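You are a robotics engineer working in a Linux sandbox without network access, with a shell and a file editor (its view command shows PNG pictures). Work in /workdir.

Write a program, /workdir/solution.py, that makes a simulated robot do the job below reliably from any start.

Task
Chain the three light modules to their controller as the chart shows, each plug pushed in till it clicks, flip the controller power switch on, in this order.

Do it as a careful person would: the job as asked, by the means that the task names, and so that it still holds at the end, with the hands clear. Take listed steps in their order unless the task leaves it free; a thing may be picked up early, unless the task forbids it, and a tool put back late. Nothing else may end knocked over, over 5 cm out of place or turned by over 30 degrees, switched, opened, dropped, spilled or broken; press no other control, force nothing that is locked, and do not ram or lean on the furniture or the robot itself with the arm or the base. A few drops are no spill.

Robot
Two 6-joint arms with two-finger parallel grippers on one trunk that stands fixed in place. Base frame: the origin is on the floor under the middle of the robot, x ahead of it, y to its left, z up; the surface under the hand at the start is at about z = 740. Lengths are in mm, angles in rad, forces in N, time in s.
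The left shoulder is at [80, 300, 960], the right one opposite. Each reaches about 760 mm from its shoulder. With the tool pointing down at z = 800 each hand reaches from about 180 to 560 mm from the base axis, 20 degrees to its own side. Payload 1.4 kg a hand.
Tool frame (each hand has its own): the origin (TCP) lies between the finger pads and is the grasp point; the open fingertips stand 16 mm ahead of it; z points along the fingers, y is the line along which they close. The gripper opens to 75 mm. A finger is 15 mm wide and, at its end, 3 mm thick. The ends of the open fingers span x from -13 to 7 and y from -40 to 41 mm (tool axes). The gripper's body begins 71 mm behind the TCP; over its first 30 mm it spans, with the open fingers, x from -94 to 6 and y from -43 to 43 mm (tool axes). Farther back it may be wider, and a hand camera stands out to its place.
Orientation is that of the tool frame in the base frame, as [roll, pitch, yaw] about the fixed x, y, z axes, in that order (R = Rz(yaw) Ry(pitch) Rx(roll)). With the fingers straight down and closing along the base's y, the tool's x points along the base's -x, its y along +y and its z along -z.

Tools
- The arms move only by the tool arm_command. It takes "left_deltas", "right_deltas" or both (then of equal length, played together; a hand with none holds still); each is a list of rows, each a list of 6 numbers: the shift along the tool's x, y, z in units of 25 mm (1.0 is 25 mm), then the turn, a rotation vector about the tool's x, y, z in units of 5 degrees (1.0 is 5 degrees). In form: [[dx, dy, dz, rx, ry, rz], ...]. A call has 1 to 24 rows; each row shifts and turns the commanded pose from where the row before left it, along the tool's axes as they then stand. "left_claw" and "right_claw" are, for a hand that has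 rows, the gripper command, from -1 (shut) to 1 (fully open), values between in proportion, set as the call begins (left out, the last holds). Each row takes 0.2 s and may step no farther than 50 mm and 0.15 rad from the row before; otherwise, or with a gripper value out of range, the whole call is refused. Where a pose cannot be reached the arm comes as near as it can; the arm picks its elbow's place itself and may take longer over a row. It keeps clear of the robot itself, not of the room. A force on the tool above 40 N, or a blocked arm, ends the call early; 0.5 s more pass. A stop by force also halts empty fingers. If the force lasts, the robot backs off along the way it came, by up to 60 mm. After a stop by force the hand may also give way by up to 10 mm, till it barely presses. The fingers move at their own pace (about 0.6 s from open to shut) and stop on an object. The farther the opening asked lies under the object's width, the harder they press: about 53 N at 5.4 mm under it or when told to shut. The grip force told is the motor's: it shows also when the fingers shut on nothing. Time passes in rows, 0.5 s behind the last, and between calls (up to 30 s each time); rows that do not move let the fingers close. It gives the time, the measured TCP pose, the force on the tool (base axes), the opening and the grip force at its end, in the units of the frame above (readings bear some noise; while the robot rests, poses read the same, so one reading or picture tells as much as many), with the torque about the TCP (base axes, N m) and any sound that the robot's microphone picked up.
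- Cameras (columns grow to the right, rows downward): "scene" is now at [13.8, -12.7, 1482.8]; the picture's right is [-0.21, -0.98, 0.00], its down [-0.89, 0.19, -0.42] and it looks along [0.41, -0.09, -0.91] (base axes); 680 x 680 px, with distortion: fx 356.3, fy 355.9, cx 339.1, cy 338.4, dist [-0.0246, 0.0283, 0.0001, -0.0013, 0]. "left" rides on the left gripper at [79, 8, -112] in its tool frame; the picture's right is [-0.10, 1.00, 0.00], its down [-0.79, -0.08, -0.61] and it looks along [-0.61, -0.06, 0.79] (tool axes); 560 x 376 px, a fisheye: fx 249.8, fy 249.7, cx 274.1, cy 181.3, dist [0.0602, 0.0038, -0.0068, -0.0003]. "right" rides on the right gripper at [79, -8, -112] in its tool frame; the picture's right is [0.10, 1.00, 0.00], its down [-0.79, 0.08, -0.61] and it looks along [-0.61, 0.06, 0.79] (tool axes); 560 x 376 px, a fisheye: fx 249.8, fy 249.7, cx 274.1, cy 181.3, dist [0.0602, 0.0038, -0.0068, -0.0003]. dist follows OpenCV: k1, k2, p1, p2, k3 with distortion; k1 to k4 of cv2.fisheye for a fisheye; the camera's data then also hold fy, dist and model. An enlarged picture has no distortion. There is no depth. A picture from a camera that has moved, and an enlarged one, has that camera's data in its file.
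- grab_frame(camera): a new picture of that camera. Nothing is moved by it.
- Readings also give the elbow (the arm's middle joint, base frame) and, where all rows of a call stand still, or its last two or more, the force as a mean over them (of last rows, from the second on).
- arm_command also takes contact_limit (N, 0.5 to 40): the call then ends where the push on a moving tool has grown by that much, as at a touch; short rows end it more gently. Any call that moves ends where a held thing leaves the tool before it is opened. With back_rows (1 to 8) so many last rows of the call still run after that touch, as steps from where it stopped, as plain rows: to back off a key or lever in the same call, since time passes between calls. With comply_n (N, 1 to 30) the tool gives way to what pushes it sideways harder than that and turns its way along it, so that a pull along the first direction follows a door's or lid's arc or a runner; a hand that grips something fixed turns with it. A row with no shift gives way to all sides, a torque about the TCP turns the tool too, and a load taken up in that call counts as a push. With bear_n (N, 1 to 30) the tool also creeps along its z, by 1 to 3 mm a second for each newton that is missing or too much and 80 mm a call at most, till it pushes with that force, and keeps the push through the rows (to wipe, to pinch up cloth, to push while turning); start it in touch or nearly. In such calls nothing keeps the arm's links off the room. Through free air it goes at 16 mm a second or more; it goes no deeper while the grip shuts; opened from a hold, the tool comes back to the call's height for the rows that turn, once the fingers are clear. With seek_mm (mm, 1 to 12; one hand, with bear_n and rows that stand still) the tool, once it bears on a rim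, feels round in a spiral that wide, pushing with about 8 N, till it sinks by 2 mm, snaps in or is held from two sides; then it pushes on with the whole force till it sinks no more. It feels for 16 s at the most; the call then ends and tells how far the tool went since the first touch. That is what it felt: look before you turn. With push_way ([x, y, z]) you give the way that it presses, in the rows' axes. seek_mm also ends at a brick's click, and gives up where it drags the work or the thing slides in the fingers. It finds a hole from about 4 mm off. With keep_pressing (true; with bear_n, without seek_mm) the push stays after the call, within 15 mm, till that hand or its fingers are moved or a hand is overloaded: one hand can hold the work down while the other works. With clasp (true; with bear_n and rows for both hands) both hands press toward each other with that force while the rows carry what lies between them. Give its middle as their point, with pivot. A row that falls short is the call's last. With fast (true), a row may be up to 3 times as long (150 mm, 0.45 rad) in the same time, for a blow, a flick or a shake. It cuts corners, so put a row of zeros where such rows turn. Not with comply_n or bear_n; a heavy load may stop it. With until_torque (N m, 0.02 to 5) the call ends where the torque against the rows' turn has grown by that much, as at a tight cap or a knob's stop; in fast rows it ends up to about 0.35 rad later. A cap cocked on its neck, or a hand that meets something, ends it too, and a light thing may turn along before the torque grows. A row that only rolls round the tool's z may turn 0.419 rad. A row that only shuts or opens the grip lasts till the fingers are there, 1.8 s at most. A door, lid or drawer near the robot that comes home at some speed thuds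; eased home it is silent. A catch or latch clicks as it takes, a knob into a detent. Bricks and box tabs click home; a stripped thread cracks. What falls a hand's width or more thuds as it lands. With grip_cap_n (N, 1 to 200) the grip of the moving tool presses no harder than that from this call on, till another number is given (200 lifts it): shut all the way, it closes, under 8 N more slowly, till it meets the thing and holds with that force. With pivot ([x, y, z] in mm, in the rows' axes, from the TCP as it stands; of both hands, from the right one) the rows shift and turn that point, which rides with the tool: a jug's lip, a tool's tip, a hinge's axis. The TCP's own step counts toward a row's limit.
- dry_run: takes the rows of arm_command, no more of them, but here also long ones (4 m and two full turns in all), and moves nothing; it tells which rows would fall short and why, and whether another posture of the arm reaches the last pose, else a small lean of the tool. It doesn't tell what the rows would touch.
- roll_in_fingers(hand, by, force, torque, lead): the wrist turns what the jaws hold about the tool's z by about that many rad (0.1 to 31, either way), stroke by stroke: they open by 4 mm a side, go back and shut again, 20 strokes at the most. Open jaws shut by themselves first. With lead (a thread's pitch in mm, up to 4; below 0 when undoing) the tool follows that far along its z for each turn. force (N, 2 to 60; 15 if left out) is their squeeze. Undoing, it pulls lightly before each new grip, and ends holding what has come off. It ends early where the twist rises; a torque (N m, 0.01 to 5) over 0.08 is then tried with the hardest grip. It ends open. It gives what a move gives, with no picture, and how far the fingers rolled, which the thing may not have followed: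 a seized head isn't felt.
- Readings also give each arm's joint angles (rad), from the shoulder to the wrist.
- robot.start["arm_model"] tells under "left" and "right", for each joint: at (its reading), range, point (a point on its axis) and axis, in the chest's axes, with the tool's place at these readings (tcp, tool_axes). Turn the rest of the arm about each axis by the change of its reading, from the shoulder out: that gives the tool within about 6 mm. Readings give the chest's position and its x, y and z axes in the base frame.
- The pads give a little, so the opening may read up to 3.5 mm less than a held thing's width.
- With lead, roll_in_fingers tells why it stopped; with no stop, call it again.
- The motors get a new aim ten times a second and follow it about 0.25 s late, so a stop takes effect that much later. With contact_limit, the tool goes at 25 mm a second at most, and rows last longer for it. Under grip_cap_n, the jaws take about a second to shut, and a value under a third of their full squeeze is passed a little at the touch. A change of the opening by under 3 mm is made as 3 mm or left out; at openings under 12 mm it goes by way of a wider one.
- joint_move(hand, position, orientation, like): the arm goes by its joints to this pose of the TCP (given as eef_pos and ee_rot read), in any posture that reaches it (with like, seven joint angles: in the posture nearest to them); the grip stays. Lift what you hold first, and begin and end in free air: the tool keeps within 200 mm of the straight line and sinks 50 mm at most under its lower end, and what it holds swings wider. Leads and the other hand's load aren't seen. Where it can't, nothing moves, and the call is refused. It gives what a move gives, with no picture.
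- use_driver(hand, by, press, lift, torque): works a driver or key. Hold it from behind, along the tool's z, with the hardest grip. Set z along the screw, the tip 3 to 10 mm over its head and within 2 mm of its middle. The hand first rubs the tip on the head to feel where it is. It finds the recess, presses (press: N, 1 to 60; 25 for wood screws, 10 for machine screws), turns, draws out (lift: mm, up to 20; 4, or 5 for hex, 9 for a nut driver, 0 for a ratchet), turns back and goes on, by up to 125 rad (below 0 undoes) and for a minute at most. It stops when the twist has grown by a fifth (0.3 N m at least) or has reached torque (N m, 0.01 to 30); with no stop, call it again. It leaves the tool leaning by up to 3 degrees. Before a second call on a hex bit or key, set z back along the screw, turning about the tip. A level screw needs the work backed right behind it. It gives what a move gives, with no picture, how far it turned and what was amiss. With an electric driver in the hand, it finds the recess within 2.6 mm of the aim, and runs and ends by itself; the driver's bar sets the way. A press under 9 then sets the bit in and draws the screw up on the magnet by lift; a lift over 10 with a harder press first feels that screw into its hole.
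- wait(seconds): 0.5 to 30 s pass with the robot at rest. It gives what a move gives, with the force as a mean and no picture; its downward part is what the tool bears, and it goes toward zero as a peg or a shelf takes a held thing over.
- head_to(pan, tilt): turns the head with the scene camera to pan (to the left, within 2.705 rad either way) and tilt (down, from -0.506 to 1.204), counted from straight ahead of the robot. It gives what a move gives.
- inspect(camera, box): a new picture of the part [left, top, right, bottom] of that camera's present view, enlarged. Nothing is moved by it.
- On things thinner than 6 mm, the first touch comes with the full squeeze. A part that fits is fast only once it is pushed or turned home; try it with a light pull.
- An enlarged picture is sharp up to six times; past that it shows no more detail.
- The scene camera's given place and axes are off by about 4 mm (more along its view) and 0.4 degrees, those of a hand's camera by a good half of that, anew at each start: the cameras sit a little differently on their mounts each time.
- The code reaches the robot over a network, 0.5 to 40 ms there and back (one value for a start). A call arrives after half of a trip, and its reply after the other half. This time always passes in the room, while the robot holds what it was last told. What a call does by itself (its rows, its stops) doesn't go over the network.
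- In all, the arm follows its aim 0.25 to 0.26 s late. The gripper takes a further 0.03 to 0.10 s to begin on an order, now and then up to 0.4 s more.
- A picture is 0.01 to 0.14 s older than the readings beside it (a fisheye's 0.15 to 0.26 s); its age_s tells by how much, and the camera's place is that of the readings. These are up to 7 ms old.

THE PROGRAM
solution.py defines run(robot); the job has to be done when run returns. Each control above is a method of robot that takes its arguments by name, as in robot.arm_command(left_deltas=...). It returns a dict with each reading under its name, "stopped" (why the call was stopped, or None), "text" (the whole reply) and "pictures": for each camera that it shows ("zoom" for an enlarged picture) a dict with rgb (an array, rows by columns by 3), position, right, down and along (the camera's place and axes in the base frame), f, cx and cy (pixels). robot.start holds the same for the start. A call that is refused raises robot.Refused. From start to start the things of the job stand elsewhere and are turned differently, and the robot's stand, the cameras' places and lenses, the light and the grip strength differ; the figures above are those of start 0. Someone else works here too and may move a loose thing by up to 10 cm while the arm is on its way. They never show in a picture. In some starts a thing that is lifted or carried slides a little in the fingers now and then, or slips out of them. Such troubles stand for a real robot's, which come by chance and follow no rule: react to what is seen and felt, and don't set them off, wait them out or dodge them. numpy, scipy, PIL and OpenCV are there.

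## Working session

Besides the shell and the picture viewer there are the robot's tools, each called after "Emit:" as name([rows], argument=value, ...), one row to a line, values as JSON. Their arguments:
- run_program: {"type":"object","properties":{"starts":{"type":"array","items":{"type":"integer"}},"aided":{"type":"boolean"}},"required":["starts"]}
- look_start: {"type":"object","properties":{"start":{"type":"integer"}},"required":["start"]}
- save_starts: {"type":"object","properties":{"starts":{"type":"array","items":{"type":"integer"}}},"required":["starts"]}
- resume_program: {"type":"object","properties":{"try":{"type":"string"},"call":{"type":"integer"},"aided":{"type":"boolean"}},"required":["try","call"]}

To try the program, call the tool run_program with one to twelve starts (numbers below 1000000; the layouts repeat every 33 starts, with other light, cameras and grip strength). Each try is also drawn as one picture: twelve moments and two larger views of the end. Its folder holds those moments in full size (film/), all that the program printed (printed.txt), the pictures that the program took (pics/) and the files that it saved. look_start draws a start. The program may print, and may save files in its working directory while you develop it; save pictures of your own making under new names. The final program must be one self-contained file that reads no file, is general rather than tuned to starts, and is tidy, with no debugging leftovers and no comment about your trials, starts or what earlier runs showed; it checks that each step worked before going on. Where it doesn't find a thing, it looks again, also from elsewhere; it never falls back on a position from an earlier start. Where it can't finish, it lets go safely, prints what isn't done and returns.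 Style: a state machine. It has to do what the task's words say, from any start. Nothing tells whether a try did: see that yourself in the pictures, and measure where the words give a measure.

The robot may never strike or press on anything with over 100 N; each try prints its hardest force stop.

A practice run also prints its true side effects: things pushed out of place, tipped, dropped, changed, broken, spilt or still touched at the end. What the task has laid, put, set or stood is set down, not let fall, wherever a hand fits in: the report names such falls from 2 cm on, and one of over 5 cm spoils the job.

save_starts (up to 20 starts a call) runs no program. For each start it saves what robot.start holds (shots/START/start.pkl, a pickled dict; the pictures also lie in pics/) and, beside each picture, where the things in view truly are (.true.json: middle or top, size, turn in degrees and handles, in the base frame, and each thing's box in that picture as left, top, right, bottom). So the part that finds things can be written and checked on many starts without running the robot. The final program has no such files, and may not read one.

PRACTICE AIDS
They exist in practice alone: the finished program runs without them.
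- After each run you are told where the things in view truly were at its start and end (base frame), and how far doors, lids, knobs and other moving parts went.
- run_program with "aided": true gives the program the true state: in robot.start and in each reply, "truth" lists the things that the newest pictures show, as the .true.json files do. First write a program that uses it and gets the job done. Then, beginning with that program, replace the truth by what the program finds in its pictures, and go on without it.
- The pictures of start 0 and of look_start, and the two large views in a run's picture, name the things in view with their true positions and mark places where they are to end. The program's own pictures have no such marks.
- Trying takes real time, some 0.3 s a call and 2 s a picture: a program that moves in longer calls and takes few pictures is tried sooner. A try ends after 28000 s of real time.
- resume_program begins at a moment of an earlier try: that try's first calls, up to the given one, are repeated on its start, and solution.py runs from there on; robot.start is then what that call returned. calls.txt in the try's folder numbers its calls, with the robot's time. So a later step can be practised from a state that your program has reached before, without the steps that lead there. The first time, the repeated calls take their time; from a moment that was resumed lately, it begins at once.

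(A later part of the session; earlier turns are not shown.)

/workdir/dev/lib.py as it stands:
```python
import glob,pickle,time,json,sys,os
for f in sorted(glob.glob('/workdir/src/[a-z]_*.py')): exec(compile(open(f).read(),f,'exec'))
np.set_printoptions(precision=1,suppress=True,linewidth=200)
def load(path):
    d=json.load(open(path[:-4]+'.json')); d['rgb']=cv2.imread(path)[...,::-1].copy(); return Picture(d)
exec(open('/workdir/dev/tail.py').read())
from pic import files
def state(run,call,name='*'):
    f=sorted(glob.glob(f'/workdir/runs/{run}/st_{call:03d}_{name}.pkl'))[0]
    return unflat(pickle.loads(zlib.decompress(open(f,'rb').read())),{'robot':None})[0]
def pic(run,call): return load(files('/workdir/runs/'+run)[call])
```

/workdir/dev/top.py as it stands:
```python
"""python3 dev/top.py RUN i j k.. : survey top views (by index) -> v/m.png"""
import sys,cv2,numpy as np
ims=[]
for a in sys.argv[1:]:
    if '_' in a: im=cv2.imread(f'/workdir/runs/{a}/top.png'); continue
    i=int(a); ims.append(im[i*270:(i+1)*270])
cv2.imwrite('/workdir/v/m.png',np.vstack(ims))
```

```bash
cd /workdir && cat src/b_parts.py src/c_arm.py
```

```text
# ---------------------------------------------------------------- the plugs

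def rounded_box(half, radius):
    arc = np.linspace(0, np.pi / 2, 4)
    octant = [[np.cos(u) * np.cos(v), np.sin(u) * np.cos(v), np.sin(v)] for v in arc[:-1] for u in arc] + [[0, 0, 1]]
    return ((np.array(half) - radius + radius * np.array(octant)) * cuboid(*[(-1, 1)] * 3)[:, None]).reshape(-1, 3)


def cone(*rings):
    angles = np.arange(24) * np.pi / 12
    return np.array([[x, radius * np.cos(a), radius * np.sin(a)] for x, radius in rings for a in angles])


BODY = rounded_box((14, 8, 7), 1.95)
BOOT = cone((-14, 5.12), (-24.1, 3.13))
LATCH = cuboid((0, 12.9), (-2.85, 2.85), (5, 7.64))
CORD_END = cone((-24.1, 2.5), (-45, 4.5))
TIP = 27.0              # from the middle of the body to the end of the metal tip
HOME_DEPTH = 12.9       # how far the tip is in its socket after the click
CORD_RADIUS = 2.3
COLOURS = ("yellow", "blue", "red")


def hull(pixels):
    return cv2.convexHull(pixels.astype(np.float32), returnPoints=False).ravel()


def sides(polygon):
    """The sides of a convex polygon and their outward normals."""
    side = np.roll(polygon, -1, 0) - polygon
    normals = unit(side[:, ::-1] * [1, -1])
    return side, normals * np.sign(((polygon - polygon.mean(0)) * normals).sum(1))[:, None]


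class Shape:
    """A thing of one colour made of convex solids, the largest first. Hiding solids only cover its outline,
    and plain(points) tells which points of it can be trusted."""

    def __init__(self, solids, hiding=(), plain=None):
        self.solids, self.hiding, self.plain = list(solids), list(hiding), plain

    def outline(self, picture, pose):
        """Points on the outline, with inward normals."""
        parts = []
        for solid in self.solids + self.hiding:
            pixels = picture.project(apply(pose, solid))
            order = hull(pixels)
            parts.append((solid[order], pixels[order], *sides(pixels[order])))
        points, normals = [], []
        for k, (solid, polygon, side, outward) in enumerate(parts[:len(self.solids)]):
            length = np.r_[0, np.cumsum(norm(side))]
            along = np.arange(1.5, length[-1], 3)
            i = np.searchsorted(length, along) - 1
            part = ((along - length[i]) / norm(side)[i])[:, None]
            pixels, spots = polygon[i] + part * side[i], solid[i] * (1 - part) + np.roll(solid, -1, 0)[i] * part
            keep = self.plain(spots) if self.plain else np.ones(len(i), bool)
            for _, other, _, other_outward in parts[:k] + parts[k + 1:]:
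                keep &= ((pixels[:, None] - other) * other_outward).sum(2).max(1) > 1
            points.append(spots[keep])
            normals.append(-outward[i][keep])
        return np.vstack(points), np.vstack(normals)

    def centred(self, picture, colour, guess, reach):
        """The guess shifted across the view, by up to reach, onto the best fitting coloured patch."""
        pixels = picture.project(apply(guess, self.solids[0]))
        corner = np.floor(pixels.min(0) - 0.12 * np.ptp(pixels, axis=0))
        template = np.full(np.ceil(1.24 * np.ptp(pixels, axis=0)).astype(int)[::-1] + 1, -0.5, np.float32)
        cv2.fillConvexPoly(template, np.round(pixels[hull(pixels)] - corner).astype(np.int32), 1)
        middle, pad = guess[:3, 3], max(template.shape)
        score = cv2.matchTemplate(np.pad(colour_mask(picture.rgb, colour).astype(np.float32), pad), template, cv2.TM_CCORR)
        moves = np.moveaxis(np.indices(score.shape)[::-1], 0, -1) - pad - corner
        way = norm(moves) / (reach * picture.scale(middle))
        score = np.where(way > 1, -1, score * (1 - 0.2 * way))
        move = moves[np.unravel_index(score.argmax(), score.shape)]
        return frame(guess[:3, :3], picture.place + norm(middle - picture.place) * picture.ray(picture.project(middle) + move))

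    def fit(self, picture, colour, guess, reach, spread=(0.1, 10), turns=()):
        """The thing's pose and the share of its outline that fits. A guess that fits badly is also tried turned."""
        view, fits = (picture, colour_strength(picture.rgb, colour), self.outline), []
        for turned in [guess] + [guess @ other for other in turns]:
            start = self.centred(picture, colour, turned, reach)
            fits.append(fit_edges([view], start, start[:3, 3], spread, (1.8, 1.2, 0.7, 0.4, 0.25, 0.25)))
            if fits[-1][1] > 0.85:
                break
        return max(fits, key=lambda fit: fit[1])


PLUG = Shape([BODY, BOOT, LATCH], [CORD_END])
HELD_PLUG = Shape([BODY, BOOT, LATCH], [CORD_END], lambda p: (abs(p[:, 1]) < 6.3) | (p[:, 0] < -11.5) & (p[:, 2] < -3))   # clear of the pads
ROLLS = (0, 180, 90, -90)
ROCKER = Shape([rounded_box((17, 10, 2.5), 1.9)])


# ---------------------------------------------------------------- the rail

LINKS = ((0, -115), (-205, -315), (-405, -515))     # y of the sockets LINE - A IN, A OUT - B IN, B OUT - C IN
LAST_SOCKET = -605
LABELS = (-160, -360, -560)                         # y of the yellow labels A, B and C
LABEL_Z = 5.9
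BENCH_Z = -36.0
BENCH_EDGE = -226.0
BENCH_HEIGHT = 740.0
LAMP = np.array([0, -55.5, -1])                     # the controller's lamp, from the rocker
SWITCH = shift(49, 60, 43.2) @ turn("y", 7)         # the rocker when it is off

# Rectangles on the faces as (right, left, bottom, top), from the middle of their socket or label.
MOUTH, SURROUND, LABEL = (-6.5, 6.5, -4.5, 4.5), (-10.6, 10.6, -8.7, 8.7), (-13.07, 13.07, -9.25, 21.05)
WORD_LINE = ((13.2, 15, 17.5, 26.8), (4.8, 6.6, 17.5, 26.8), (1.2, 2.8, 17.5, 26.8), (-5.1, -3.5, 17.5, 26.8),
             (-9, -7.2, 17.5, 26.8))
WORD_IN = ((4.5, 7, 17.8, 28.5), (0.5, 2.8, 17.8, 28.5), (-6.35, -4.2, 17.8, 28.5))
WORD_OUT = ((1.2, 3.6, 20, 28.1), (-5.3, -2.9, 20, 28.1), (-2.4, 0.7, 17.9, 19.85), (-11.7, -9.3, 17.9, 28.1))


def rail_model():
    """Points on the edges of the sockets, labels and letters, and the direction in which it gets brighter there."""
    outs, ins = [y for y, _ in LINKS[1:]] + [LAST_SOCKET], [y for _, y in LINKS]
    dark = [(y, MOUTH) for y in [0] + ins + outs] + [(0, stroke) for stroke in WORD_LINE]
    light = [*itertools.product(ins, WORD_IN + (SURROUND,)), *itertools.product(outs, WORD_OUT + (SURROUND,)),
             *itertools.product(LABELS, [LABEL])]
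    rows = []
    for outward, rectangles in ((1, dark), (-1, light)):
        for y, (right, left, bottom, top) in rectangles:
            ys, zs = (np.linspace(a + 0.6, b - 0.6, int((b - a) / 1.7) + 2) for a, b in ((right, left), (bottom, top)))
            rows += [[0, y + edge, z, 0, side * outward, 0] for edge, side in ((right, -1), (left, 1)) for z in zs]
            rows += [[0, y + a, edge, 0, 0, side * outward] for edge, side in ((bottom, -1), (top, 1)) for a in ys]
    return np.hsplit(np.array(rows, float), 2)


RAIL_POINTS, RAIL_RISES = rail_model()


def rail_view(picture, hiding):
    """A picture of the rail, made ready for fit_edges. The hiding solids stand before the rail."""
    hidden = cv2.dilate(picture.covered(hiding), disc(7))

    def edges(_, pose):
        pixels = picture.project(apply(pose, RAIL_POINTS))
        seen = picture.holds(pixels, 4)
        seen[seen] = hidden[tuple(pixels[seen].round().astype(int).T[::-1])] == 0
        points, rises, pixels = RAIL_POINTS[seen], RAIL_RISES[seen], pixels[seen]
        along = picture.project(apply(pose, points + np.cross(rises, [0.5, 0, 0]))) - pixels
        across = picture.project(apply(pose, points + rises / 2)) - pixels
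        normals = unit(along[:, ::-1] * [1, -1])
        return points, normals * np.sign((across * normals).sum(1))[:, None]

    return picture, colour_strength(picture.rgb, "grey"), edges


def search_rail(view, guess, centre, reach):
    """Twists about the centre, across the view by up to reach, that lay the rail's edges on the picture; the best first."""
    picture, grey, edges = view
    span = int(reach * picture.scale(centre))
    slopes = np.stack([np.pad(cv2.Sobel(cv2.GaussianBlur(grey, (0, 0), 2), -1, *order) / 8, span + 1)
                       for order in ((1, 0), (0, 1))], -1)
    sight, trials = unit(centre - picture.place), []
    for roll, farther in itertools.product(np.radians(np.arange(-6, 6.1, 1.5)), (-12, -6, 0, 6, 12)):
        twist = np.r_[sight * roll, sight * farther]
        pose = nudged(guess, twist, centre)
        points, normals = edges(picture, pose)
        score = np.zeros((span + 1, span + 1))
        for (u, v), normal in zip(picture.project(apply(pose, points[::2])).round().astype(int) + 1, normals[::2]):
            score += np.clip(slopes[v:v + 2 * span + 1:2, u:u + 2 * span + 1:2] @ normal, -4, 4)
        move, point = 2 * np.array(np.unravel_index(score.argmax(), score.shape))[::-1] - span, centre + twist[3:]
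        twist[3:] = picture.place + norm(point - picture.place) * picture.ray(picture.project(point) + move) - centre
        trials.append((score.max(), twist))
    return [twist for _, twist in sorted(trials, key=lambda trial: -trial[0])]


def fit_rail(pictures, guess, centre, spread, reach=0, hiding=()):
    """The rail's pose and the share of its edges that fit. Where the guess fits badly, it is sought within reach."""
    views, reaches = [rail_view(picture, hiding) for picture in pictures], (3, 2, 1.5, 1, 0.6, 0.4, 0.3)
    best = fit_edges(views, guess, centre, spread, reaches)
    for _ in range(4 if reach else 0):
        if best[1] > 0.72:
            break
        twists = [None] + search_rail(views[0], guess, centre, reach)[:4]
        best = max([best] + [fit_edges(views, guess, centre, spread, reaches, twist) for twist in twists], key=lambda fit: fit[1])
        guess, centre = best[0], apply(best[0] @ inverse(guess), centre)
    return best


# ---------------------------------------------------------------- the bench from above

class TopView:
    """Pictures drawn onto the xy plane of a frame, one pixel a millimetre: rows run along x, columns along y."""

    def __init__(self, pictures, plane, xs, ys):
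        self.plane, self.corner = plane, np.array([xs[0], ys[0]], float)
        grid = np.stack(np.meshgrid(np.arange(*xs), np.arange(*ys), [0], indexing="ij"), -1)[:, :, 0]
        self.rgb = np.zeros(grid.shape, np.uint8)
        for picture in pictures:
            pixels = picture.project(apply(plane, grid)).astype(np.float32)
            seen = picture.holds(pixels)
            self.rgb[seen] = cv2.remap(picture.rgb, pixels, None, cv2.INTER_LINEAR)[seen]

    def blobs(self, mask, least, most=np.inf):
        return [middle[::-1] + self.corner for middle in blobs(mask, least, most)]

    def sample(self, image, points):
        cells = np.moveaxis(np.asarray(points)[..., :2] - self.corner, -1, 0)
        return ndimage.map_coordinates(image.astype(np.float32), cells, order=1, mode="nearest")


def find_rail(pictures):
    """The rail's pose from its three labels, or None."""
    height = BENCH_HEIGHT - BENCH_Z
    view = TopView(pictures, shift(z=height + LABEL_Z), (300, 750), (-750, 550))
    yellow = cv2.morphologyEx(colour_mask(view.rgb, "yellow").astype(np.uint8), cv2.MORPH_CLOSE, disc(11))
    trials = []
    for a, b, c in itertools.permutations(view.blobs(cv2.morphologyEx(yellow, cv2.MORPH_OPEN, disc(9)), 200, 1100), 3):
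        heading = bearing(a - c) - 90
        if abs(norm(a - c) - (LABELS[0] - LABELS[2])) < 20 and norm(a + c - 2 * b) < 16 and abs(heading) < 30:
            middle = np.r_[(a + b + c) / 3, height]
            trials.append(fit_rail(pictures, shift(*middle) @ turn("z", heading) @ shift(y=-LABELS[1]), middle, (0.002, 2)))
    rail, share = max(trials, key=lambda trial: trial[1], default=(None, 0))
    return rail if share > 0.35 else None


class Lead:
    """A lead as a top view shows it. Its plugs on the bench are (x, y, heading in degrees), from left to right."""

    def __init__(self, view, colour):
        self.view, self.colour = view, colour
        patches, _ = ndimage.label(colour_mask(view.rgb, colour), np.ones((3, 3)))
        self.mask = (patches > 0) & (np.bincount(patches.ravel())[patches] > 40)
        self.points = np.argwhere(self.mask)[::5] + view.corner
        bodies = cv2.morphologyEx(self.mask.astype(np.uint8), cv2.MORPH_OPEN, disc(11))
        middles = [middle for middle in view.blobs(bodies, 150) if BENCH_EDGE < middle[0] < -15][:2]
        self.plugs = [np.r_[middle, self.heading(middle)] for middle in sorted(middles, key=lambda middle: -middle[1])]

    def heading(self, middle):
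        angles = np.radians(np.arange(0, 360, 2))
        rays = middle - np.c_[np.cos(angles), np.sin(angles)][:, None] * np.arange(10, 36)[:, None]
        cover = ndimage.gaussian_filter1d(self.view.sample(self.mask, rays).mean(1), 2, mode="wrap")
        return wrap(np.degrees(angles[cover.argmax()]))

    def route(self, cost, starts, end=None):
        """The cheapest way from one of the starts to the end, or else to the cord's farthest point on the bench."""
        index = np.arange(cost.size).reshape(cost.shape)
        pairs = [(index[:-1], index[1:], 1), (index[:, :-1], index[:, 1:], 1),
                 (index[:-1, :-1], index[1:, 1:], 2 ** 0.5), (index[:-1, 1:], index[1:, :-1], 2 ** 0.5)]
        a, b, length = (np.concatenate([np.broadcast_to(pair[i], pair[0].shape).ravel() for pair in pairs]) for i in range(3))
        graph = sparse.csr_matrix((length * (cost.flat[a] + cost.flat[b]) / 2, (a, b)), (cost.size, cost.size))
        points, cells = np.argwhere(self.mask) + self.view.corner, index[self.mask]
        firsts = [cells[norm(points - start[:2]).argmin()] for start in starts]
        far, previous, _ = dijkstra(graph, directed=False, indices=firsts, return_predecessors=True, min_only=True)
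        merit = np.where((points[:, 0] > BENCH_EDGE) & (far[cells] < 900), far[cells], 0) if end is None else -norm(points - end[:2])
        path = [cells[merit.argmax()]]
        while path[-1] not in firsts:
            path.append(previous[path[-1]])
        return np.c_[np.unravel_index(path[::-1], cost.shape)] + self.view.corner

    def cord(self, start, end=None):
        """The cord's line, a point each millimetre, to the end or as far as it lies on the bench.
        It bridges short gaps, and where the two halves cross it goes out along one side of their loop and back along the other."""
        cost = 1 + 60 * (1 - cv2.GaussianBlur(self.mask.astype(np.float32), (0, 0), 1.5)) ** 4
        way = self.route(cost, [start], end)
        if end is not None and len(way) < 190:
            out = self.route(cost, [start, end])
            cv2.circle(cost, (out[-12:][0] - self.view.corner)[::-1].astype(int).tolist(), 6, 1000, -1)
            way = np.vstack([out, self.route(cost, out[-1:], max(start, end, key=lambda plug: norm(plug[:2] - out[0])))])
        line = ndimage.gaussian_filter1d(way, 3, axis=0, mode="nearest")
        along = np.r_[0, np.cumsum(norm(np.diff(line, axis=0)))]
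        return np.stack([np.interp(np.arange(along[-1] + 1), along, line[:, i]) for i in range(2)], 1)

    def shows(self, points):
        return self.view.sample(self.mask, points) > 0.5


def read_chart(picture):
    """The leads' colours from the controller outward, as the thin arcs on the white chart show them, or None."""
    paleness = cv2.medianBlur(picture.rgb.min(2), 31)
    thin = np.array([cv2.morphologyEx(colour_strength(picture.rgb, colour), cv2.MORPH_TOPHAT, disc(11)) for colour in COLOURS])
    drawn = (paleness > 0.75 * paleness.max()) & (thin.max(0) > 35)
    arcs = [blobs(drawn & (thin.argmax(0) == i), 120) for i in range(len(COLOURS))]
    if not all(arcs):
        return None
    order = np.argsort([found[0][0] for found in arcs])
    a, b, c = (arcs[i][0] for i in order)
    return [COLOURS[i] for i in order] if norm(a + c - 2 * b) < 0.2 * norm(c - a) else None


def sits_in(pictures, colour, socket):
    """Whether a plug of that colour stands out of a socket."""
    body = apply(socket, cuboid(np.arange(-26, -10, 2), (-4, 0, 4), [5]))
    return any(picture.share(colour_mask(picture.rgb, colour), body) > 0.6 for picture in pictures)


def lamp_is_lit(picture):
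    """Whether a bright green patch shows on the pale housing."""
    red, green, _ = np.moveaxis(cv2.GaussianBlur(picture.rgb.astype(np.float32), (0, 0), 2), -1, 0)
    return bool(blobs((green - red > np.median(green - red) + 18) & (green > np.median(green)), 0.003 * green.size))


def find_cord(picture, colour, line, plane, reach):
    """The shift in the plane, by up to reach, that lays the line best on the cord, and the share that then lies on it.
    The dark fingers may hide up to half of it."""
    low, high = np.floor(line.min(0)) - reach - 5, np.ceil(line.max(0)) + reach + 5
    view = TopView([picture], plane, *zip(low, high))
    mask, brightness = colour_mask(view.rgb, colour), view.rgb.max(2)
    hidden = (brightness < 0.5 * np.percentile(brightness, 80)) & ~mask
    moves = cuboid(*[np.arange(-reach, reach + 1)] * 2, [0])[:, :2]
    score = view.sample(cv2.GaussianBlur(mask.astype(np.float32), (0, 0), 2) + 0.25 * hidden, line + moves[:, None]).mean(1)
    move = moves[(score * (1 - 0.15 * (norm(moves) / reach) ** 2)).argmax()]
    return move, view.sample(mask, line + move).mean() / max(0.5, 1 - view.sample(hidden, line + move).mean())


# ---------------------------------------------------------------- the arms

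STIFFNESS = np.array([80, 80, 80, 10, 10, 10]) * 1000.0     # of the joints, N mm / rad
FLEX = np.array([1.1, 1.1, 1.1, 1, 1, 1])                   # the long links bend as well
PARK = np.array([-1.1, 0.2, 1.85, 1.1, 1.57, 0.0])          # joint angles that leave the bench in plain view
ARCH = np.array([0, -0.3, 0, 0, 0, 0])                      # raises the arm in the middle of a swing
JOINT_MARGIN = 0.08
ELBOW_LEAST = 0.52
FULL_OPENING = 75.0
FINGER = ((-6, 3.5, 16), (-30, 10, -9), (-73, 32, -42))     # sections of a finger: front edge, thickness, z


class Kinematics:
    def __init__(self, model, chest):
        self.used = [i for i, axis in enumerate(model["axis"]) if np.any(axis)]
        self.rest = np.array(model["at"], float)[self.used]
        self.points = apply(chest, np.array(model["point"])[self.used])
        self.axes = unit(np.array(model["axis"], float)[self.used]) @ chest[:3, :3].T
        self.low, self.high = np.array(model["range"], float)[self.used].T
        self.low[2] = ELBOW_LEAST
        self.tool = chest @ frame(Rotation.from_matrix(np.transpose(model["tool_axes"])).as_matrix(), model["tcp"])
        wrist = self.points[5] + self.axes[5] * ((self.points[4] - self.points[5]) @ self.axes[5])
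        self.wrist = apply(inverse(self.tool), wrist)
        self.shoulder = self.points[1] - self.points[0]
        self.links = norm(np.diff([*self.points[1:4], wrist], axis=0))
        self.rest_angles = self.angles(self.tool)
        self.senses = np.sign(self.angles(self.forward(self.rest + 0.1)[0]) - self.rest_angles)

    def forward(self, joints):
        """The tool's pose and its Jacobian (shift, then turn)."""
        pose, axes, points = np.eye(4), [], []
        for point, axis, turned in zip(self.points, self.axes, rotation(self.axes * (joints - self.rest)[:, None])):
            axes.append(pose[:3, :3] @ axis)
            points.append(apply(pose, point))
            pose = pose @ frame(turned, point - turned @ point)
        pose = pose @ self.tool
        return pose, np.c_[np.cross(axes, pose[:3, 3] - points), axes].T

    def inverse(self, goal, joints):
        for _ in range(30):
            pose, jacobian = self.forward(joints)
            miss = np.r_[goal[:3, 3] - pose[:3, 3], rotvec(goal[:3, :3] @ pose[:3, :3].T)]
            if norm(miss[:3]) < 1e-2 and norm(miss[3:]) < 1e-4:
                return joints
            step = np.linalg.lstsq(jacobian, miss, rcond=None)[0]
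            joints = joints + step * min(1, 0.5 / abs(step).max())
        return None

    def angles(self, goal):
        """The arm's angles for a pose in closed form, with the elbow up, each from a zero of its own."""
        upper, fore, hand = self.links
        x, y, z = goal[:3, :3] @ self.wrist + goal[:3, 3] - self.points[0]
        base = math.atan2(y, x)
        c, s = math.cos(base), math.sin(base)
        axes = np.array([[c, s, 0], [-s, c, 0], [0, 0, 1]]) @ goal[:3, :3]
        pitch = math.atan2(axes[0, 2], axes[2, 2]) % (2 * math.pi)
        out = math.hypot(x, y) - self.shoulder[0] - hand * math.sin(pitch)
        up = z - self.shoulder[2] - hand * math.cos(pitch)
        elbow = math.acos(max(-1, min(1, (out ** 2 + up ** 2 - upper ** 2 - fore ** 2) / (2 * upper * fore))))
        lift = math.atan2(out, up) - math.atan2(fore * math.sin(elbow), upper + fore * math.cos(elbow))
        return np.array([base, lift, elbow, pitch - lift - elbow, math.asin(axes[1, 2]), math.atan2(axes[1, 0], axes[1, 1])])

    def posture(self, goal):
        return self.rest + self.senses * (self.angles(goal) - self.rest_angles)

    def within(self, joints, margin):
        return ((joints > self.low + margin) & (joints < self.high - margin)).all()

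    def reaches(self, poses):
        """Whether the joints keep clear of their limits at all the poses."""
        return all(self.within(self.posture(pose), JOINT_MARGIN) for pose in poses)


class Hand:
    def __init__(self, robot, side):
        self.robot, self.side, self.reply = robot, side, robot.start
        chest = frame(Rotation.from_matrix(np.transpose(robot.start["chest axes"])).as_matrix(), robot.start["chest position"])
        self.arm = Kinematics(robot.start["arm_model"][side], chest)
        self.aim, self.lag = self.pose, np.eye(4)
        self.camera = Picture(robot.start["pictures"][side]).moved(inverse(self.pose))
        self.parked = False
        self.clicks = 0

    def reading(self, name):
        return self.reply[f"{self.side}_{name}"]

    @property
    def pose(self):
        return frame(Rotation.from_euler("xyz", self.reading("ee_rot")).as_matrix(), self.reading("eef_pos"))

    @property
    def joints(self):
        return np.array(self.reading("joint angles"), float)[self.arm.used]

    def fingers(self):
        """The fingers as convex solids in the tool frame."""
        half = self.reading("opening") / 2
        sections = [cuboid((front, 6.5), (half - 0.3, half + thick), [z]) for front, thick, z in FINGER]
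        finger = [np.vstack(pair) for pair in zip(sections, sections[1:])]
        return finger + [solid * [1, -1, 1] for solid in finger]

    def follow(self, poses, opening=None):
        """Sends the aim through the poses, one a row. Gives False if the arm was stopped or fell short."""
        self.parked = False
        claw = {} if opening is None else {f"{self.side}_claw": 2 * opening / FULL_OPENING - 1}
        for first in range(0, len(poses), 24):
            rows = []
            for pose in poses[first:first + 24]:
                step, self.aim = inverse(self.aim) @ pose, pose
                rows.append(np.r_[step[:3, 3] / 25, np.degrees(rotvec(step)) / 5].tolist())
            self.reply = self.robot.arm_command(**{f"{self.side}_deltas": rows}, **claw)
            self.clicks += bool(re.search("heard.*(snap|click)", self.reply["text"]))
            if self.reply["stopped"] or "out of reach" in self.reply["text"]:
                self.aim = self.pose
                return False
        return True

    @staticmethod
    def rows(path, step, least=1):
        """Poses along path(0..1), no farther apart than the step and a row's largest turn."""
        count = least
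        while True:
            poses = [path(part) for part in np.linspace(0, 1, count + 1)]
            steps = [inverse(a) @ b for a, b in zip(poses, poses[1:])]
            excess = max(max(norm(s[:3, 3]) / step, norm(rotvec(s)) / 0.14) for s in steps)
            if excess <= 1:
                return poses[1:]
            count = int(np.ceil(count * excess))

    def line(self, *goals, step=30):
        poses = [self.aim]
        for goal in goals:
            start = poses[-1]
            poses += self.rows(lambda part: between(start, goal, part), step)
        return self.follow(poses[1:] + poses[-1:])

    def swing(self, joints, step=45, opening=None):
        """Goes by the joints to a posture, in an arch over the rail."""
        self.lag = np.eye(4)
        start = self.arm.inverse(self.aim, self.joints)
        start = self.joints if start is None else start

        def path(part):
            return self.arm.forward(start + (joints - start) * (1 - np.cos(np.pi * part)) / 2 + ARCH * np.sin(np.pi * part))[0]

        return self.follow(self.rows(path, step), opening)

    def approach(self, goal, way, run=20):
        """Comes to a pose along a way. Friction leaves the joints behind by about as much at each such
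        approach, so the aim is set off by what the last one lacked."""
        aim = goal @ self.lag
        arrived = self.line(*[shift(*-back * way) @ aim for back in np.linspace(run, 0, 5)], step=12)
        self.lag = inverse(self.pose) @ self.aim
        return arrived

    def touch_down(self, goal):
        """Goes down to a pose, and on until the bench holds the fingertips up."""
        self.line(shift(z=20) @ goal @ self.lag, step=8)
        for depth in (12, 20, 28):
            self.line(shift(z=-depth) @ goal @ self.lag, step=8)
            if self.pose[2, 3] > goal[2, 3] - depth + 4:
                return

    def set_opening(self, opening):
        self.follow([self.aim] * 3, opening)

    def press(self, pose, point, way, force):
        """From a pose, presses at a point along a way, with a force that rises and falls again. The soft joints
        are led ahead by what that force bends them, so that the tool keeps its attitude."""
        offset = self.pose @ inverse(self.arm.forward(self.joints)[0])
        joints = self.arm.inverse(inverse(offset) @ pose, self.joints)
        lead = self.arm.forward(joints)[1].T @ np.r_[way, np.cross(point - pose[:3, 3], way)] * force * FLEX / STIFFNESS
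        lead *= next((part for part in np.arange(1, 0, -0.05) if self.arm.within(joints + part * lead, 0)), 0)
        rise = self.rows(lambda part: offset @ self.arm.forward(joints + part * lead)[0], 45, least=5)
        return self.follow(self.rows(lambda part: between(self.aim, pose, part), 45) + rise + rise[-1:] * 3 + rise[-2::-1] + [pose])

    def look(self, point, half):
        return self.inspect(self.camera.moved(self.pose).box_round(point, half))

    def look_at(self, points):
        return self.inspect(self.camera.moved(self.pose).box(points))

    def inspect(self, box):
        return Picture(self.robot.inspect(camera=self.side, box=box)["pictures"]["zoom"])
```

```bash
cd /workdir && cat src/a_geom.py; cat dev/tail.py; cat dev/x34.py; ls runs | tail -20
```

```text
"""Chains three light modules to their controller with three patch leads, then switches the controller on.

Lengths are in mm, angles in rad (degrees where a name says so), forces in N. Poses are 4 x 4 matrices.
Plug frame: origin in the middle of the body, x toward the tip, z toward the latch.
Rail frame: origin in the mouth of the LINE socket, x into the sockets, z up.
"""
import copy
import enum
import itertools
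import math
import re

import cv2
import numpy as np
from scipy import ndimage, sparse
from scipy.sparse.csgraph import dijkstra
from scipy.spatial.distance import cdist
from scipy.spatial.transform import Rotation


# ---------------------------------------------------------------- geometry

def rotation(vector):
    return Rotation.from_rotvec(vector).as_matrix()


def rotvec(matrix):
    return Rotation.from_matrix(matrix[:3, :3]).as_rotvec()


def frame(axes, origin=(0, 0, 0)):
    pose = np.eye(4)
    pose[:3, :3], pose[:3, 3] = axes, origin
    return pose


def shift(x=0.0, y=0.0, z=0.0):
    return frame(np.eye(3), (x, y, z))


def turn(axis, degrees):
    i, j = {"x": (1, 2), "y": (2, 0), "z": (0, 1)}[axis]
    pose, c, s = np.eye(4), math.cos(math.radians(degrees)), math.sin(math.radians(degrees))
    pose[i, i], pose[i, j], pose[j, i], pose[j, j] = c, -s, s, c
    return pose


def inverse(pose):
    return frame(pose[:3, :3].T, -pose[:3, :3].T @ pose[:3, 3])


def apply(pose, points):
    return np.asarray(points, float) @ pose[:3, :3].T + pose[:3, 3]


def apply_flat(pose, points):
    return np.asarray(points, float)[..., :2] @ pose[:2, :2].T + pose[:2, 3]


def nudged(pose, twist, centre):
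    """The pose turned about the centre by twist[:3] and shifted by twist[3:]."""
    axes = rotation(twist[:3])
    return frame(axes, centre - axes @ centre + twist[3:]) @ pose


def between(a, b, part):
    return frame(a[:3, :3] @ rotation(part * rotvec(inverse(a) @ b)), a[:3, 3] + part * (b[:3, 3] - a[:3, 3]))


def norm(vectors):
    return np.linalg.norm(vectors, axis=-1)


def unit(vectors):
    return vectors / np.maximum(norm(vectors), 1e-9)[..., None]


def bearing(vector):
    return np.degrees(np.arctan2(vector[1], vector[0]))


def wrap(degrees):
    return (degrees + 180) % 360 - 180


def cuboid(xs, ys, zs):
    return np.array(list(itertools.product(xs, ys, zs)), float)


def tool(heading, lean):
    """Tool axes with the fingers down, leaning toward the heading (both in degrees) and closing across it."""
    return turn("z", heading) @ turn("y", 180 - lean)


class Setback(Exception):
    """A step did not work out; the bench has to be looked at anew."""


# ---------------------------------------------------------------- pictures

class Picture:
    def __init__(self, data):
        self.data = data
        self.rgb = data["rgb"]
        self.place = np.array(data["position"], float)
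        self.axes = np.array([data["right"], data["down"], data["along"]], float)
        self.focal = np.array([data["f"], data.get("fy", data["f"])], float)
        self.centre = np.array([data["cx"], data["cy"]], float)
        self.size = np.array(self.rgb.shape[1::-1])

    def moved(self, motion):
        right, down, along = self.axes @ motion[:3, :3].T
        return Picture(dict(self.data, position=apply(motion, self.place), right=right, down=down, along=along))

    def project(self, points):
        seen = (np.asarray(points, float) - self.place) @ self.axes.T
        flat, k = seen[..., :2] / np.maximum(seen[..., 2:], 1e-3), self.data.get("dist")
        radius = norm(flat)[..., None] + 1e-9
        if self.data.get("model") == "fisheye":
            angle = np.arctan(radius)
            flat = flat / radius * angle * np.polyval([*k[3::-1], 1], angle ** 2)
        elif k is not None:
            flat = flat * np.polyval([k[1], k[0], 1], radius ** 2)
        return flat * self.focal + self.centre

    def ray(self, pixels):
        """Viewing directions of pixels of an enlarged picture."""
        flat = (np.asarray(pixels, float) - self.centre) / self.focal
        return unit(np.concatenate([flat, np.ones_like(flat[..., :1])], -1) @ self.axes)

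    def on_plane(self, pixels, plane):
        """Where the pixels' rays meet the xy plane of a frame."""
        rays, up = self.ray(pixels), plane[:3, 2]
        return self.place + rays * (((plane[:3, 3] - self.place) @ up) / (rays @ up))[..., None]

    def scale(self, point):
        """Pixels to a millimetre at a point."""
        return self.focal[0] / norm(point - self.place)

    def holds(self, pixels, margin=0):
        return ((pixels >= margin) & (pixels <= self.size - 1 - margin)).all(-1)

    def share(self, mask, points):
        """The share of the points that fall on the mask."""
        return ndimage.map_coordinates(mask.astype(np.float32), self.project(points).T[::-1], order=0).mean()

    def covered(self, solids):
        """The pixels that convex solids, each given by its points, cover."""
        mask = np.zeros(self.rgb.shape[:2], np.uint8)
        for solid in solids:
            cv2.fillConvexPoly(mask, cv2.convexHull(np.clip(self.project(solid), -2e4, 2e4).round().astype(np.int32)), 1)
        return mask

    def box(self, points):
        """The square part of this view that holds the points."""
        pixels = self.project(points)
        half = min(np.ptp(pixels, axis=0).max() / 2, self.size.min() / 2 - 1)
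        middle = np.clip((pixels.max(0) + pixels.min(0)) / 2, half, self.size - 1 - half)
        return [int(round(v)) for v in np.r_[middle - half, middle + half]]

    def box_round(self, point, half):
        return self.box(point + half * np.array([[1, 0], [-1, 0], [0, 1], [0, -1]]) @ self.axes[:2])


def colour_mask(rgb, colour):
    r, g, b = np.moveaxis(cv2.GaussianBlur(rgb.astype(np.float32), (0, 0), 0.7), -1, 0)
    if colour == "yellow":
        return (np.minimum(r, g) - b > 0.35 * g + 8) & (g > 0.62 * r) & (g < 1.2 * r)
    if colour == "red":
        return r - np.maximum(g, b) > 0.38 * r + 8
    return (b - r > 0.38 * b + 8) & (b > 1.1 * g)


def colour_strength(rgb, colour):
    weights = {"yellow": (0.5, 0.5, -1), "red": (1, -0.5, -0.5), "blue": (-0.5, -0.5, 1), "grey": (1 / 3,) * 3}
    return cv2.GaussianBlur(rgb.astype(np.float32) @ np.float32(weights[colour]), (0, 0), 0.7)


def blobs(mask, least, most=np.inf):
    """Middles (column, row) of the mask's patches of a fitting area, the largest first."""
    _, _, stats, middles = cv2.connectedComponentsWithStats(mask.astype(np.uint8))
    areas = stats[1:, cv2.CC_STAT_AREA]
    return [middles[1 + i] for i in np.argsort(-areas) if least <= areas[i] <= most]


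def disc(diameter):
    return cv2.getStructuringElement(cv2.MORPH_ELLIPSE, (diameter, diameter))


def rising_edges(image, pixels, normals, reach, floor):
    """The steepest rise of the image along each normal, and whether there is one."""
    step = max(0.25, reach / 24)
    offsets = np.arange(-reach - 1, reach + 1.01, step)
    lines = pixels[:, None] + normals[:, None] * offsets[:, None]
    values = ndimage.map_coordinates(image, [lines[..., 1], lines[..., 0]], order=1, mode="nearest")
    slopes = ndimage.gaussian_filter1d(values, max(0.5, step) / step, axis=1, order=1, mode="nearest") / step
    best = np.clip((slopes * (1 - 0.3 * (offsets / (reach + 1)) ** 2)).argmax(1), 1, len(offsets) - 2)
    before, peak, after = (slopes[np.arange(len(best)), best + i] for i in (-1, 0, 1))
    offset = offsets[best] + step * np.clip((before - after) / 2 / np.minimum(before - 2 * peak + after, -1e-9), -1, 1)
    found = pixels + normals * offset[:, None]
    inside = ((found > 2) & (found < np.array(image.shape[::-1]) - 3)).all(1)
    return found, (peak > floor) & (abs(offset) < reach) & inside


def fit_edges(views, guess, centre, spread, reaches, twist=None):
    """Fits a model's edges to pictures, seeking them within each of the reaches in turn. Each view is
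    (picture, image, edges), where edges(picture, pose) gives model points and the directions in which
    the image rises there. Gives the pose and the share of the points that fit."""
    twist = np.zeros(6) if twist is None else twist
    prior = np.diag(1 / np.repeat(spread, 3) ** 2)
    for reach in reaches:
        pose, matches, total = nudged(guess, twist, centre), [], 0
        for picture, image, edges in views:
            points, normals = edges(picture, pose)
            span = max(2, reach * picture.scale(centre))
            found, ok = rising_edges(image, picture.project(apply(pose, points)), normals, span, 4)
            matches.append((picture, points[ok], found[ok], normals[ok], 0.4 * span))
            total += len(points)
        for _ in range(6):
            pose, matrix, vector, fitting = nudged(guess, twist, centre), prior.copy(), -prior @ twist, 0
            for picture, points, found, normals, scatter in matches:
                world = apply(pose, points)
                pixels = picture.project(world)
                slope = np.stack([((picture.project(world + e) - pixels) * normals).sum(1) * 100
                                  for e in np.eye(3) / 100], 1)
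                jacobian = np.c_[np.cross(world - centre - twist[3:], slope), slope]
                miss = ((found - pixels) * normals).sum(1)
                weight = 1 / (1 + (miss / scatter) ** 2) ** 2 / scatter ** 2
                matrix += jacobian.T @ (jacobian * weight[:, None])
                vector += jacobian.T @ (weight * miss)
                fitting += (abs(miss) < scatter).sum()
            twist = twist + np.linalg.solve(matrix, vector)
    return nudged(guess, twist, centre), fitting / max(total, 1)




TOPS = []
import pickle, zlib, io, base64
class Counter:
    def __init__(s, r): s.r, s.calls, s.start, s.Refused = r, 0, r.start, r.Refused
    def __getattr__(s, n):
        def f(**k):
            s.calls += 1
            return getattr(s.r, n)(**k)
        return f
def flat(o, memo):
    """objects -> plain data"""
    if isinstance(o, Counter): return ('@robot',)
    if isinstance(o, np.ndarray) and o.dtype == np.uint8 and o.size > 9999: return ('@img', o.shape)
    if isinstance(o, State): return ('@state', o.name)
    if isinstance(o, itertools.cycle): return ('@cycle',)
    if type(o).__name__ in globals() and hasattr(o, '__dict__'):
        if id(o) in memo: return ('@ref', id(o))
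        memo[id(o)] = 1
        return ('@obj', id(o), type(o).__name__, flat(o.__dict__, memo))
    if isinstance(o, dict): return ('@dict', [(flat(k, memo), flat(v, memo)) for k, v in o.items() if k != 'truth'])
    if isinstance(o, list): return [flat(v, memo) for v in o]
    if isinstance(o, tuple): return ('@tuple', [flat(v, memo) for v in o])
    return o
def unflat(o, memo):
    if isinstance(o, list): return [unflat(v, memo) for v in o]
    if not isinstance(o, tuple): return o
    k = o[0]
    if k == '@robot': return memo['robot']
    if k == '@img': return np.zeros(o[1], np.uint8)
    if k == '@state': return State[o[1]]
    if k == '@cycle': return itertools.cycle(VIEWPOINTS)
    if k == '@ref': return memo[o[1]]
    if k == '@dict': return {unflat(a, memo): unflat(b, memo) for a, b in o[1]}
    if k == '@tuple': return tuple(unflat(o[1], memo))
    memo[o[1]] = x = object.__new__(globals()[o[2]]); x.__dict__.update(unflat(o[3], memo)); return x
def dump(job, state):
    if state.name in 'SURVEY SWITCH RECOVER ORIENT': print(state.name, job.robot.calls)
    open('st_%03d_%s.pkl' % (job.robot.calls, state.name), 'wb').write(zlib.compress(pickle.dumps(flat([job, state], {}))))
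RESUME = None
def experiment(job): job.work()
def run(robot):
    robot = Counter(robot)
    try:
        if RESUME:
            robot.calls = RESUME[0]
            job, state = unflat(pickle.loads(zlib.decompress(base64.b64decode(RESUME[1]))), {'robot': robot}); job.resumed = state
        else: job = Job(robot)
        experiment(job)
    except Exception:
        import traceback; print('CRASH', traceback.format_exc())
    print(' ' * 3000)
def experiment(job):
    plain = job.carry
    shots = []
    def carry():
        hand, c = job.hand, job.plan
        if not c.hold.draw or len(c.lift) < 2: return plain()
        y = c.hold.point[1]
        def z():
            shots.append(job.zoom(apply(job.bench, cuboid((-260, 0), (y - 230, y + 230), (0, 60)))).rgb[100:460]); cv2.imwrite('draw.png', np.hstack(shots)[..., ::-1])
        for p in (c.lift[0], between(c.lift[0], c.lift[1], .5), c.lift[1], between(c.lift[1], c.lift[2], .5), c.lift[2]):
            hand.line(p, step=15); z()
        c.lift = c.lift[-1:]; plain(); job.survey()
    Job.carry = lambda s: carry()
    Job.pick = lambda s: None
    job.work()
034_start145
034_start147
034_start149
034_start153
034_start163
035_start145
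035_start147
035_start149
035_start153
035_start163
036_start145
036_start153
036_start163
036_start171
036_start178
036_start186
037_start149
037_start153
037_start163
037_start186
```

```bash
cd /workdir && cat runs/037_start153/printed.txt | cut -c1-220 | head -40; echo; cat runs/037_start186/printed.txt | cut -c1-220 | head -30; cd dev; python3 top.py 037_start153 0 1 2; cat o12.py
```

```text
ORIENT 0
SURVEY 8
   [('y', [[-108, -228, 76], [-27, -228, 86]]), ('b', [[-109, -435, -92], [-176, -463, -66]]), ('r', [[-138, -11, 76], [-41, -33, 76]])] []
   red right at [-124.9 -159.9] draw 0 facing 76 hang 190 lean 0 bank 25 cost 7 -> [ -17. -650.] 0
   cord [  3. -11.] 1.0 down [ 1.5  3.9 -0.2] tilt 0.00 | #18 op2.7  
   cord gap 1.1 | #20 op2.7  
   cord gap 1.0 | #25 op2.4  
SURVEY 29
   [('y', [[-109, -228, 76], [-27, -228, 86]]), ('b', [[-108, -435, -90], [-176, -463, -66]]), ('r', [[-78, -589, 6], [-72, -652, 30]])] []
   blue right at [-201.6 -330.2] draw 125 facing -38 hang 220 lean 10 bank 0 cost 60 -> [110.4  50.6] 959
   cord [ -3. -15.] 0.97 down [-1.6  1.4  1.1] tilt 0.00 | #40 op3.1  
   cord gap 1.2 | #42 op2.7  
   cord gap 1.2 | #46 op2.7  
SURVEY 49
   [('y', [[-20, -228, 154]]), ('b', [[-168, -378, -110], [-102, -414, -122]]), ('r', [[-78, -589, 6], [-72, -652, 30]])] []
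survey: no lead can be taken as they lie
RECOVER 53
ORIENT 53
SURVEY 58
   [('y', [[-20, -228, 150]]), ('b', [[-168, -378, -110], [-102, -415, -122]]), ('r', [[-78, -589, 6], [-72, -652, 30]])] []
survey: no lead can be taken as they lie
RECOVER 61
ORIENT 61
SURVEY 66
   [('y', [[-20, -228, 154]]), ('b', [[-168, -378, -110], [-102, -415, -122]]), ('r', [[-78, -589, 6], [-72, -652, 30]])] []
survey: no lead can be taken as they lie
RECOVER 69
ORIENT 69
SURVEY 74
   [('y', [[-20, -228, 152]]), ('b', [[-168, -378, -110], [-102, -414, -122]]), ('r', [[-78, -589, 6], [-72, -652, 30]])] []
survey: no lead can be taken as they lie
RECOVER 77
ORIENT 77
SURVEY 82
   [('y', [[-20, -228, 150]]), ('b', [[-168, -378, -110], [-102, -415, -122]]), ('r', [[-78, -589, 6], [-72, -652, 30]])] []
survey: no lead can be taken as they lie
RECOVER 85
ORIENT 85
SURVEY 90
   [('y', [[-20, -228, 154]]), ('b', [[-168, -378, -110], [-102, -415, -122]]), ('r', [[-78, -589, 6], [-72, -652, 30]])] []

ORIENT 0
SURVEY 8
   [('y', [[-108, -228, 76], [-27, -228, 86]]), ('b', [[-109, -435, -90], [-176, -463, -66]]), ('r', [[-138, -10, 76], [-40, -33, 76]])] []
   red right at [-124.4 -160. ] draw 0 facing 76 hang 190 lean 0 bank 25 cost 7 -> [ -17. -650.] 0
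   cord [10.  0.] 1.0 down [ 2.   1.7 -3.8] tilt 0.00 | #18 op2.9  
   cord gap 0.6 | #20 op2.9  
   cord gap 0.9 | #25 op2.9  
SURVEY 29
   [('y', [[-108, -228, 76], [-27, -228, 86]]), ('b', [[-108, -435, -90], [-176, -463, -66]]), ('r', [[-72, -617, -4], [-73, -742, -12]])] []
   blue right at [-200.9 -330.1] draw 125 facing -40 hang 220 lean 10 bank 0 cost 60 -> [110.1  49.9] 959
   cord [3. 1.] 0.99 down [-0.6 -1.2 -0.7] tilt 0.00 | #40 op3.1  
   cord gap 0.6 | #42 op3.1  
   cord gap 0.6 | #46 op3.1  
SURVEY 49
   [('y', [[-27, -234, 50]]), ('b', [[-165, -399, -110], [-91, -431, -118]]), ('r', [[-71, -617, -4], [-73, -742, -14]])] []
survey: no lead can be taken as they lie
RECOVER 53
ORIENT 53
SURVEY 58
   [('y', [[-27, -234, 50]]), ('b', [[-165, -399, -108], [-91, -431, -118]]), ('r', [[-72, -617, -4], [-73, -742, -12]])] []
survey: no lead can be taken as they lie
RECOVER 61
ORIENT 61
SURVEY 66
   [('y', [[-27, -234, 50]]), ('b', [[-165, -399, -110], [-91, -431, -118]]), ('r', [[-72, -617, -4], [-73, -742, -12]])] []
survey: no lead can be taken as they lie
RECOVER 69
ORIENT 69
SURVEY 74
   [('y', [[-27, -234, 50]]), ('b', [[-165, -399, -110], [-91, -431, -118]]), ('r', [[-72, -617, -4], [-73, -742, -12]])] []
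"""planner sequence on all 33 layouts, painted from the truth"""
exec(open('/workdir/dev/lib.py').read())
from multiprocessing import Pool
class Rb: pass
rb=Rb(); rb.start=pickle.load(open('/workdir/shots/14/start.pkl','rb'))
H=[Hand(rb,s) for s in ('left','right')]
RGB=dict(yellow=(220,190,40),blue=(40,80,190),red=(200,40,40))
def paint(view,colour,pts,plugs):
    P=lambda p:(np.array(p)-view.corner)[...,::-1].round().astype(np.int32)
    cv2.polylines(view.rgb,[P(pts)],False,RGB[colour],4)
    for x,y,h in plugs: cv2.fillConvexPoly(view.rgb,P(apply(shift(x,y)@turn('z',h),[[-14,-8,0],[14,-8,0],[14,8,0],[-14,8,0]])[:,:2]),RGB[colour])
def U(mid,h,half,depth):
    t=np.linspace(-np.pi/2,np.pi/2,14); f,s=direction(h),direction(h+90)
    pts=np.array([mid-half*s]+[mid-(depth-half+half*np.cos(u))*f+half*np.sin(u)*s for u in t]+[mid+half*s])
    return pts,[(*pts[0],h),(*pts[-1],h)]
def one(a):
    global TopView
    n,flip=a; t0=time.time(); TV=TopView
    T=json.load(open(glob.glob('/workdir/shots/%d/pics/*scene.true.json'%n)[0])); T=T if isinstance(T,list) else T['things']
    sw=[t for t in T if 'switch' in t['name']][0]['centre']; bench=shift(sw[0]-49,sw[1]-60,740)
    view=TV([],bench@shift(z=PLUG_Z),(-270,0),(BENCH_SPAN[0]-60,BENCH_SPAN[1]+60)); TopView=lambda *a:view; out=[]; W={}
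    for c in (('red','yellow','blue'),('blue','yellow','red'))[flip==1]:
        P=[t for t in T if t['name']==c+' plug']; mid=np.mean([p['centre'][:2] for p in P],0)-bench[:2,3]
        h=bearing(sum(direction(p[KEY]+90) for p in P)); W[c]=U(mid,h,50,146)
    hooked=flip>1
    L=[Link(c,s) for c,s in zip(COLOURS,LINKS)]
    for step in range(16):
        view.rgb[:]=130
        for c in W: paint(view,c,*W[c])
        if hooked:
            y,b=np.array(W['yellow'][0]),np.array(W['blue'][0])
            from scipy.interpolate import interp1d
            dense=lambda p:interp1d(np.r_[0,np.cumsum(norm(np.diff(p,axis=0)))],p,axis=0)(np.arange(0,norm(np.diff(p,axis=0)).sum(),1))
            y,b=dense(y),dense(b); near=np.where(cdist(y,b).min(1)<2)[0]
            if len(near):
                k=(near[0]+near[-1])//2; paint(view,'yellow',*W['yellow']); paint(view,'blue',*W['blue']); paint(view,'yellow',y[:k] if flip==2 else y[k:],[])
        if not any(l.open for l in L): break
        pl=Planner(H,bench,L,[])
        if step==0: out.append(''.join(a.colour[0]+'<'+b.colour[0]+' ' for a in L for b in L if pl.under(a,b)))
        c=pl.next_pick() or pl.next_carry()
        if c is None: out.append('STUCK'); break
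        l=c.link; old=W.pop(l.colour)
        if isinstance(c,Pick):
            l.open=[]; a,b=l.sockets; W[l.colour]=([[0,a],[-120,a],[-165,(a+b)/2],[-120,b],[0,b]],[]); out.append('['+l.colour[0]+']')
        elif c.spot.facing>900:
            m=c.spot.tips; W[l.colour]=(apply_flat(c.move,old[0]),[(*apply_flat(c.move,p),p[2]+c.spot.facing-999) for p in old[1]]); out.append('%s%s SLIDE a%d l%d %d,%d t%d'%(l.colour[0],c.hand.side[0].upper(),c.hold.hang-HANG,c.lean,*m,c.spot.facing-999))
        else:
            hooked=hooked and l.colour=='red'
            s=c.spot; W[l.colour]=U(s.places([30],[0])[0],s.facing,42,158)
            out.append('%s%s%s%s b%d>%d%s'%(l.colour[0],c.hand.side[0].upper(),' a15'*int(c.hold.hang>HANG)+(' DRAW%d'%c.hold.draw if c.hold.draw else ''),' l%d'%c.lean if c.lean else '',c.bank,s.tips[1],'/%d'%s.facing if s.facing else ''))
    else: out.append('LOOP')
    TopView=TV
    return '%d%s '%(n,'abcd'[flip])+'; '.join(out)+' T%d'%(time.time()-t0)
KEY="yaw"
if __name__=='__main__':
    ns=[int(a) for a in sys.argv[2:]] or range(33)
    with Pool(2) as p:
        for r in p.imap(one,[(n,int(f)) for n in ns for f in sys.argv[1]]): print(r,flush=True)
```

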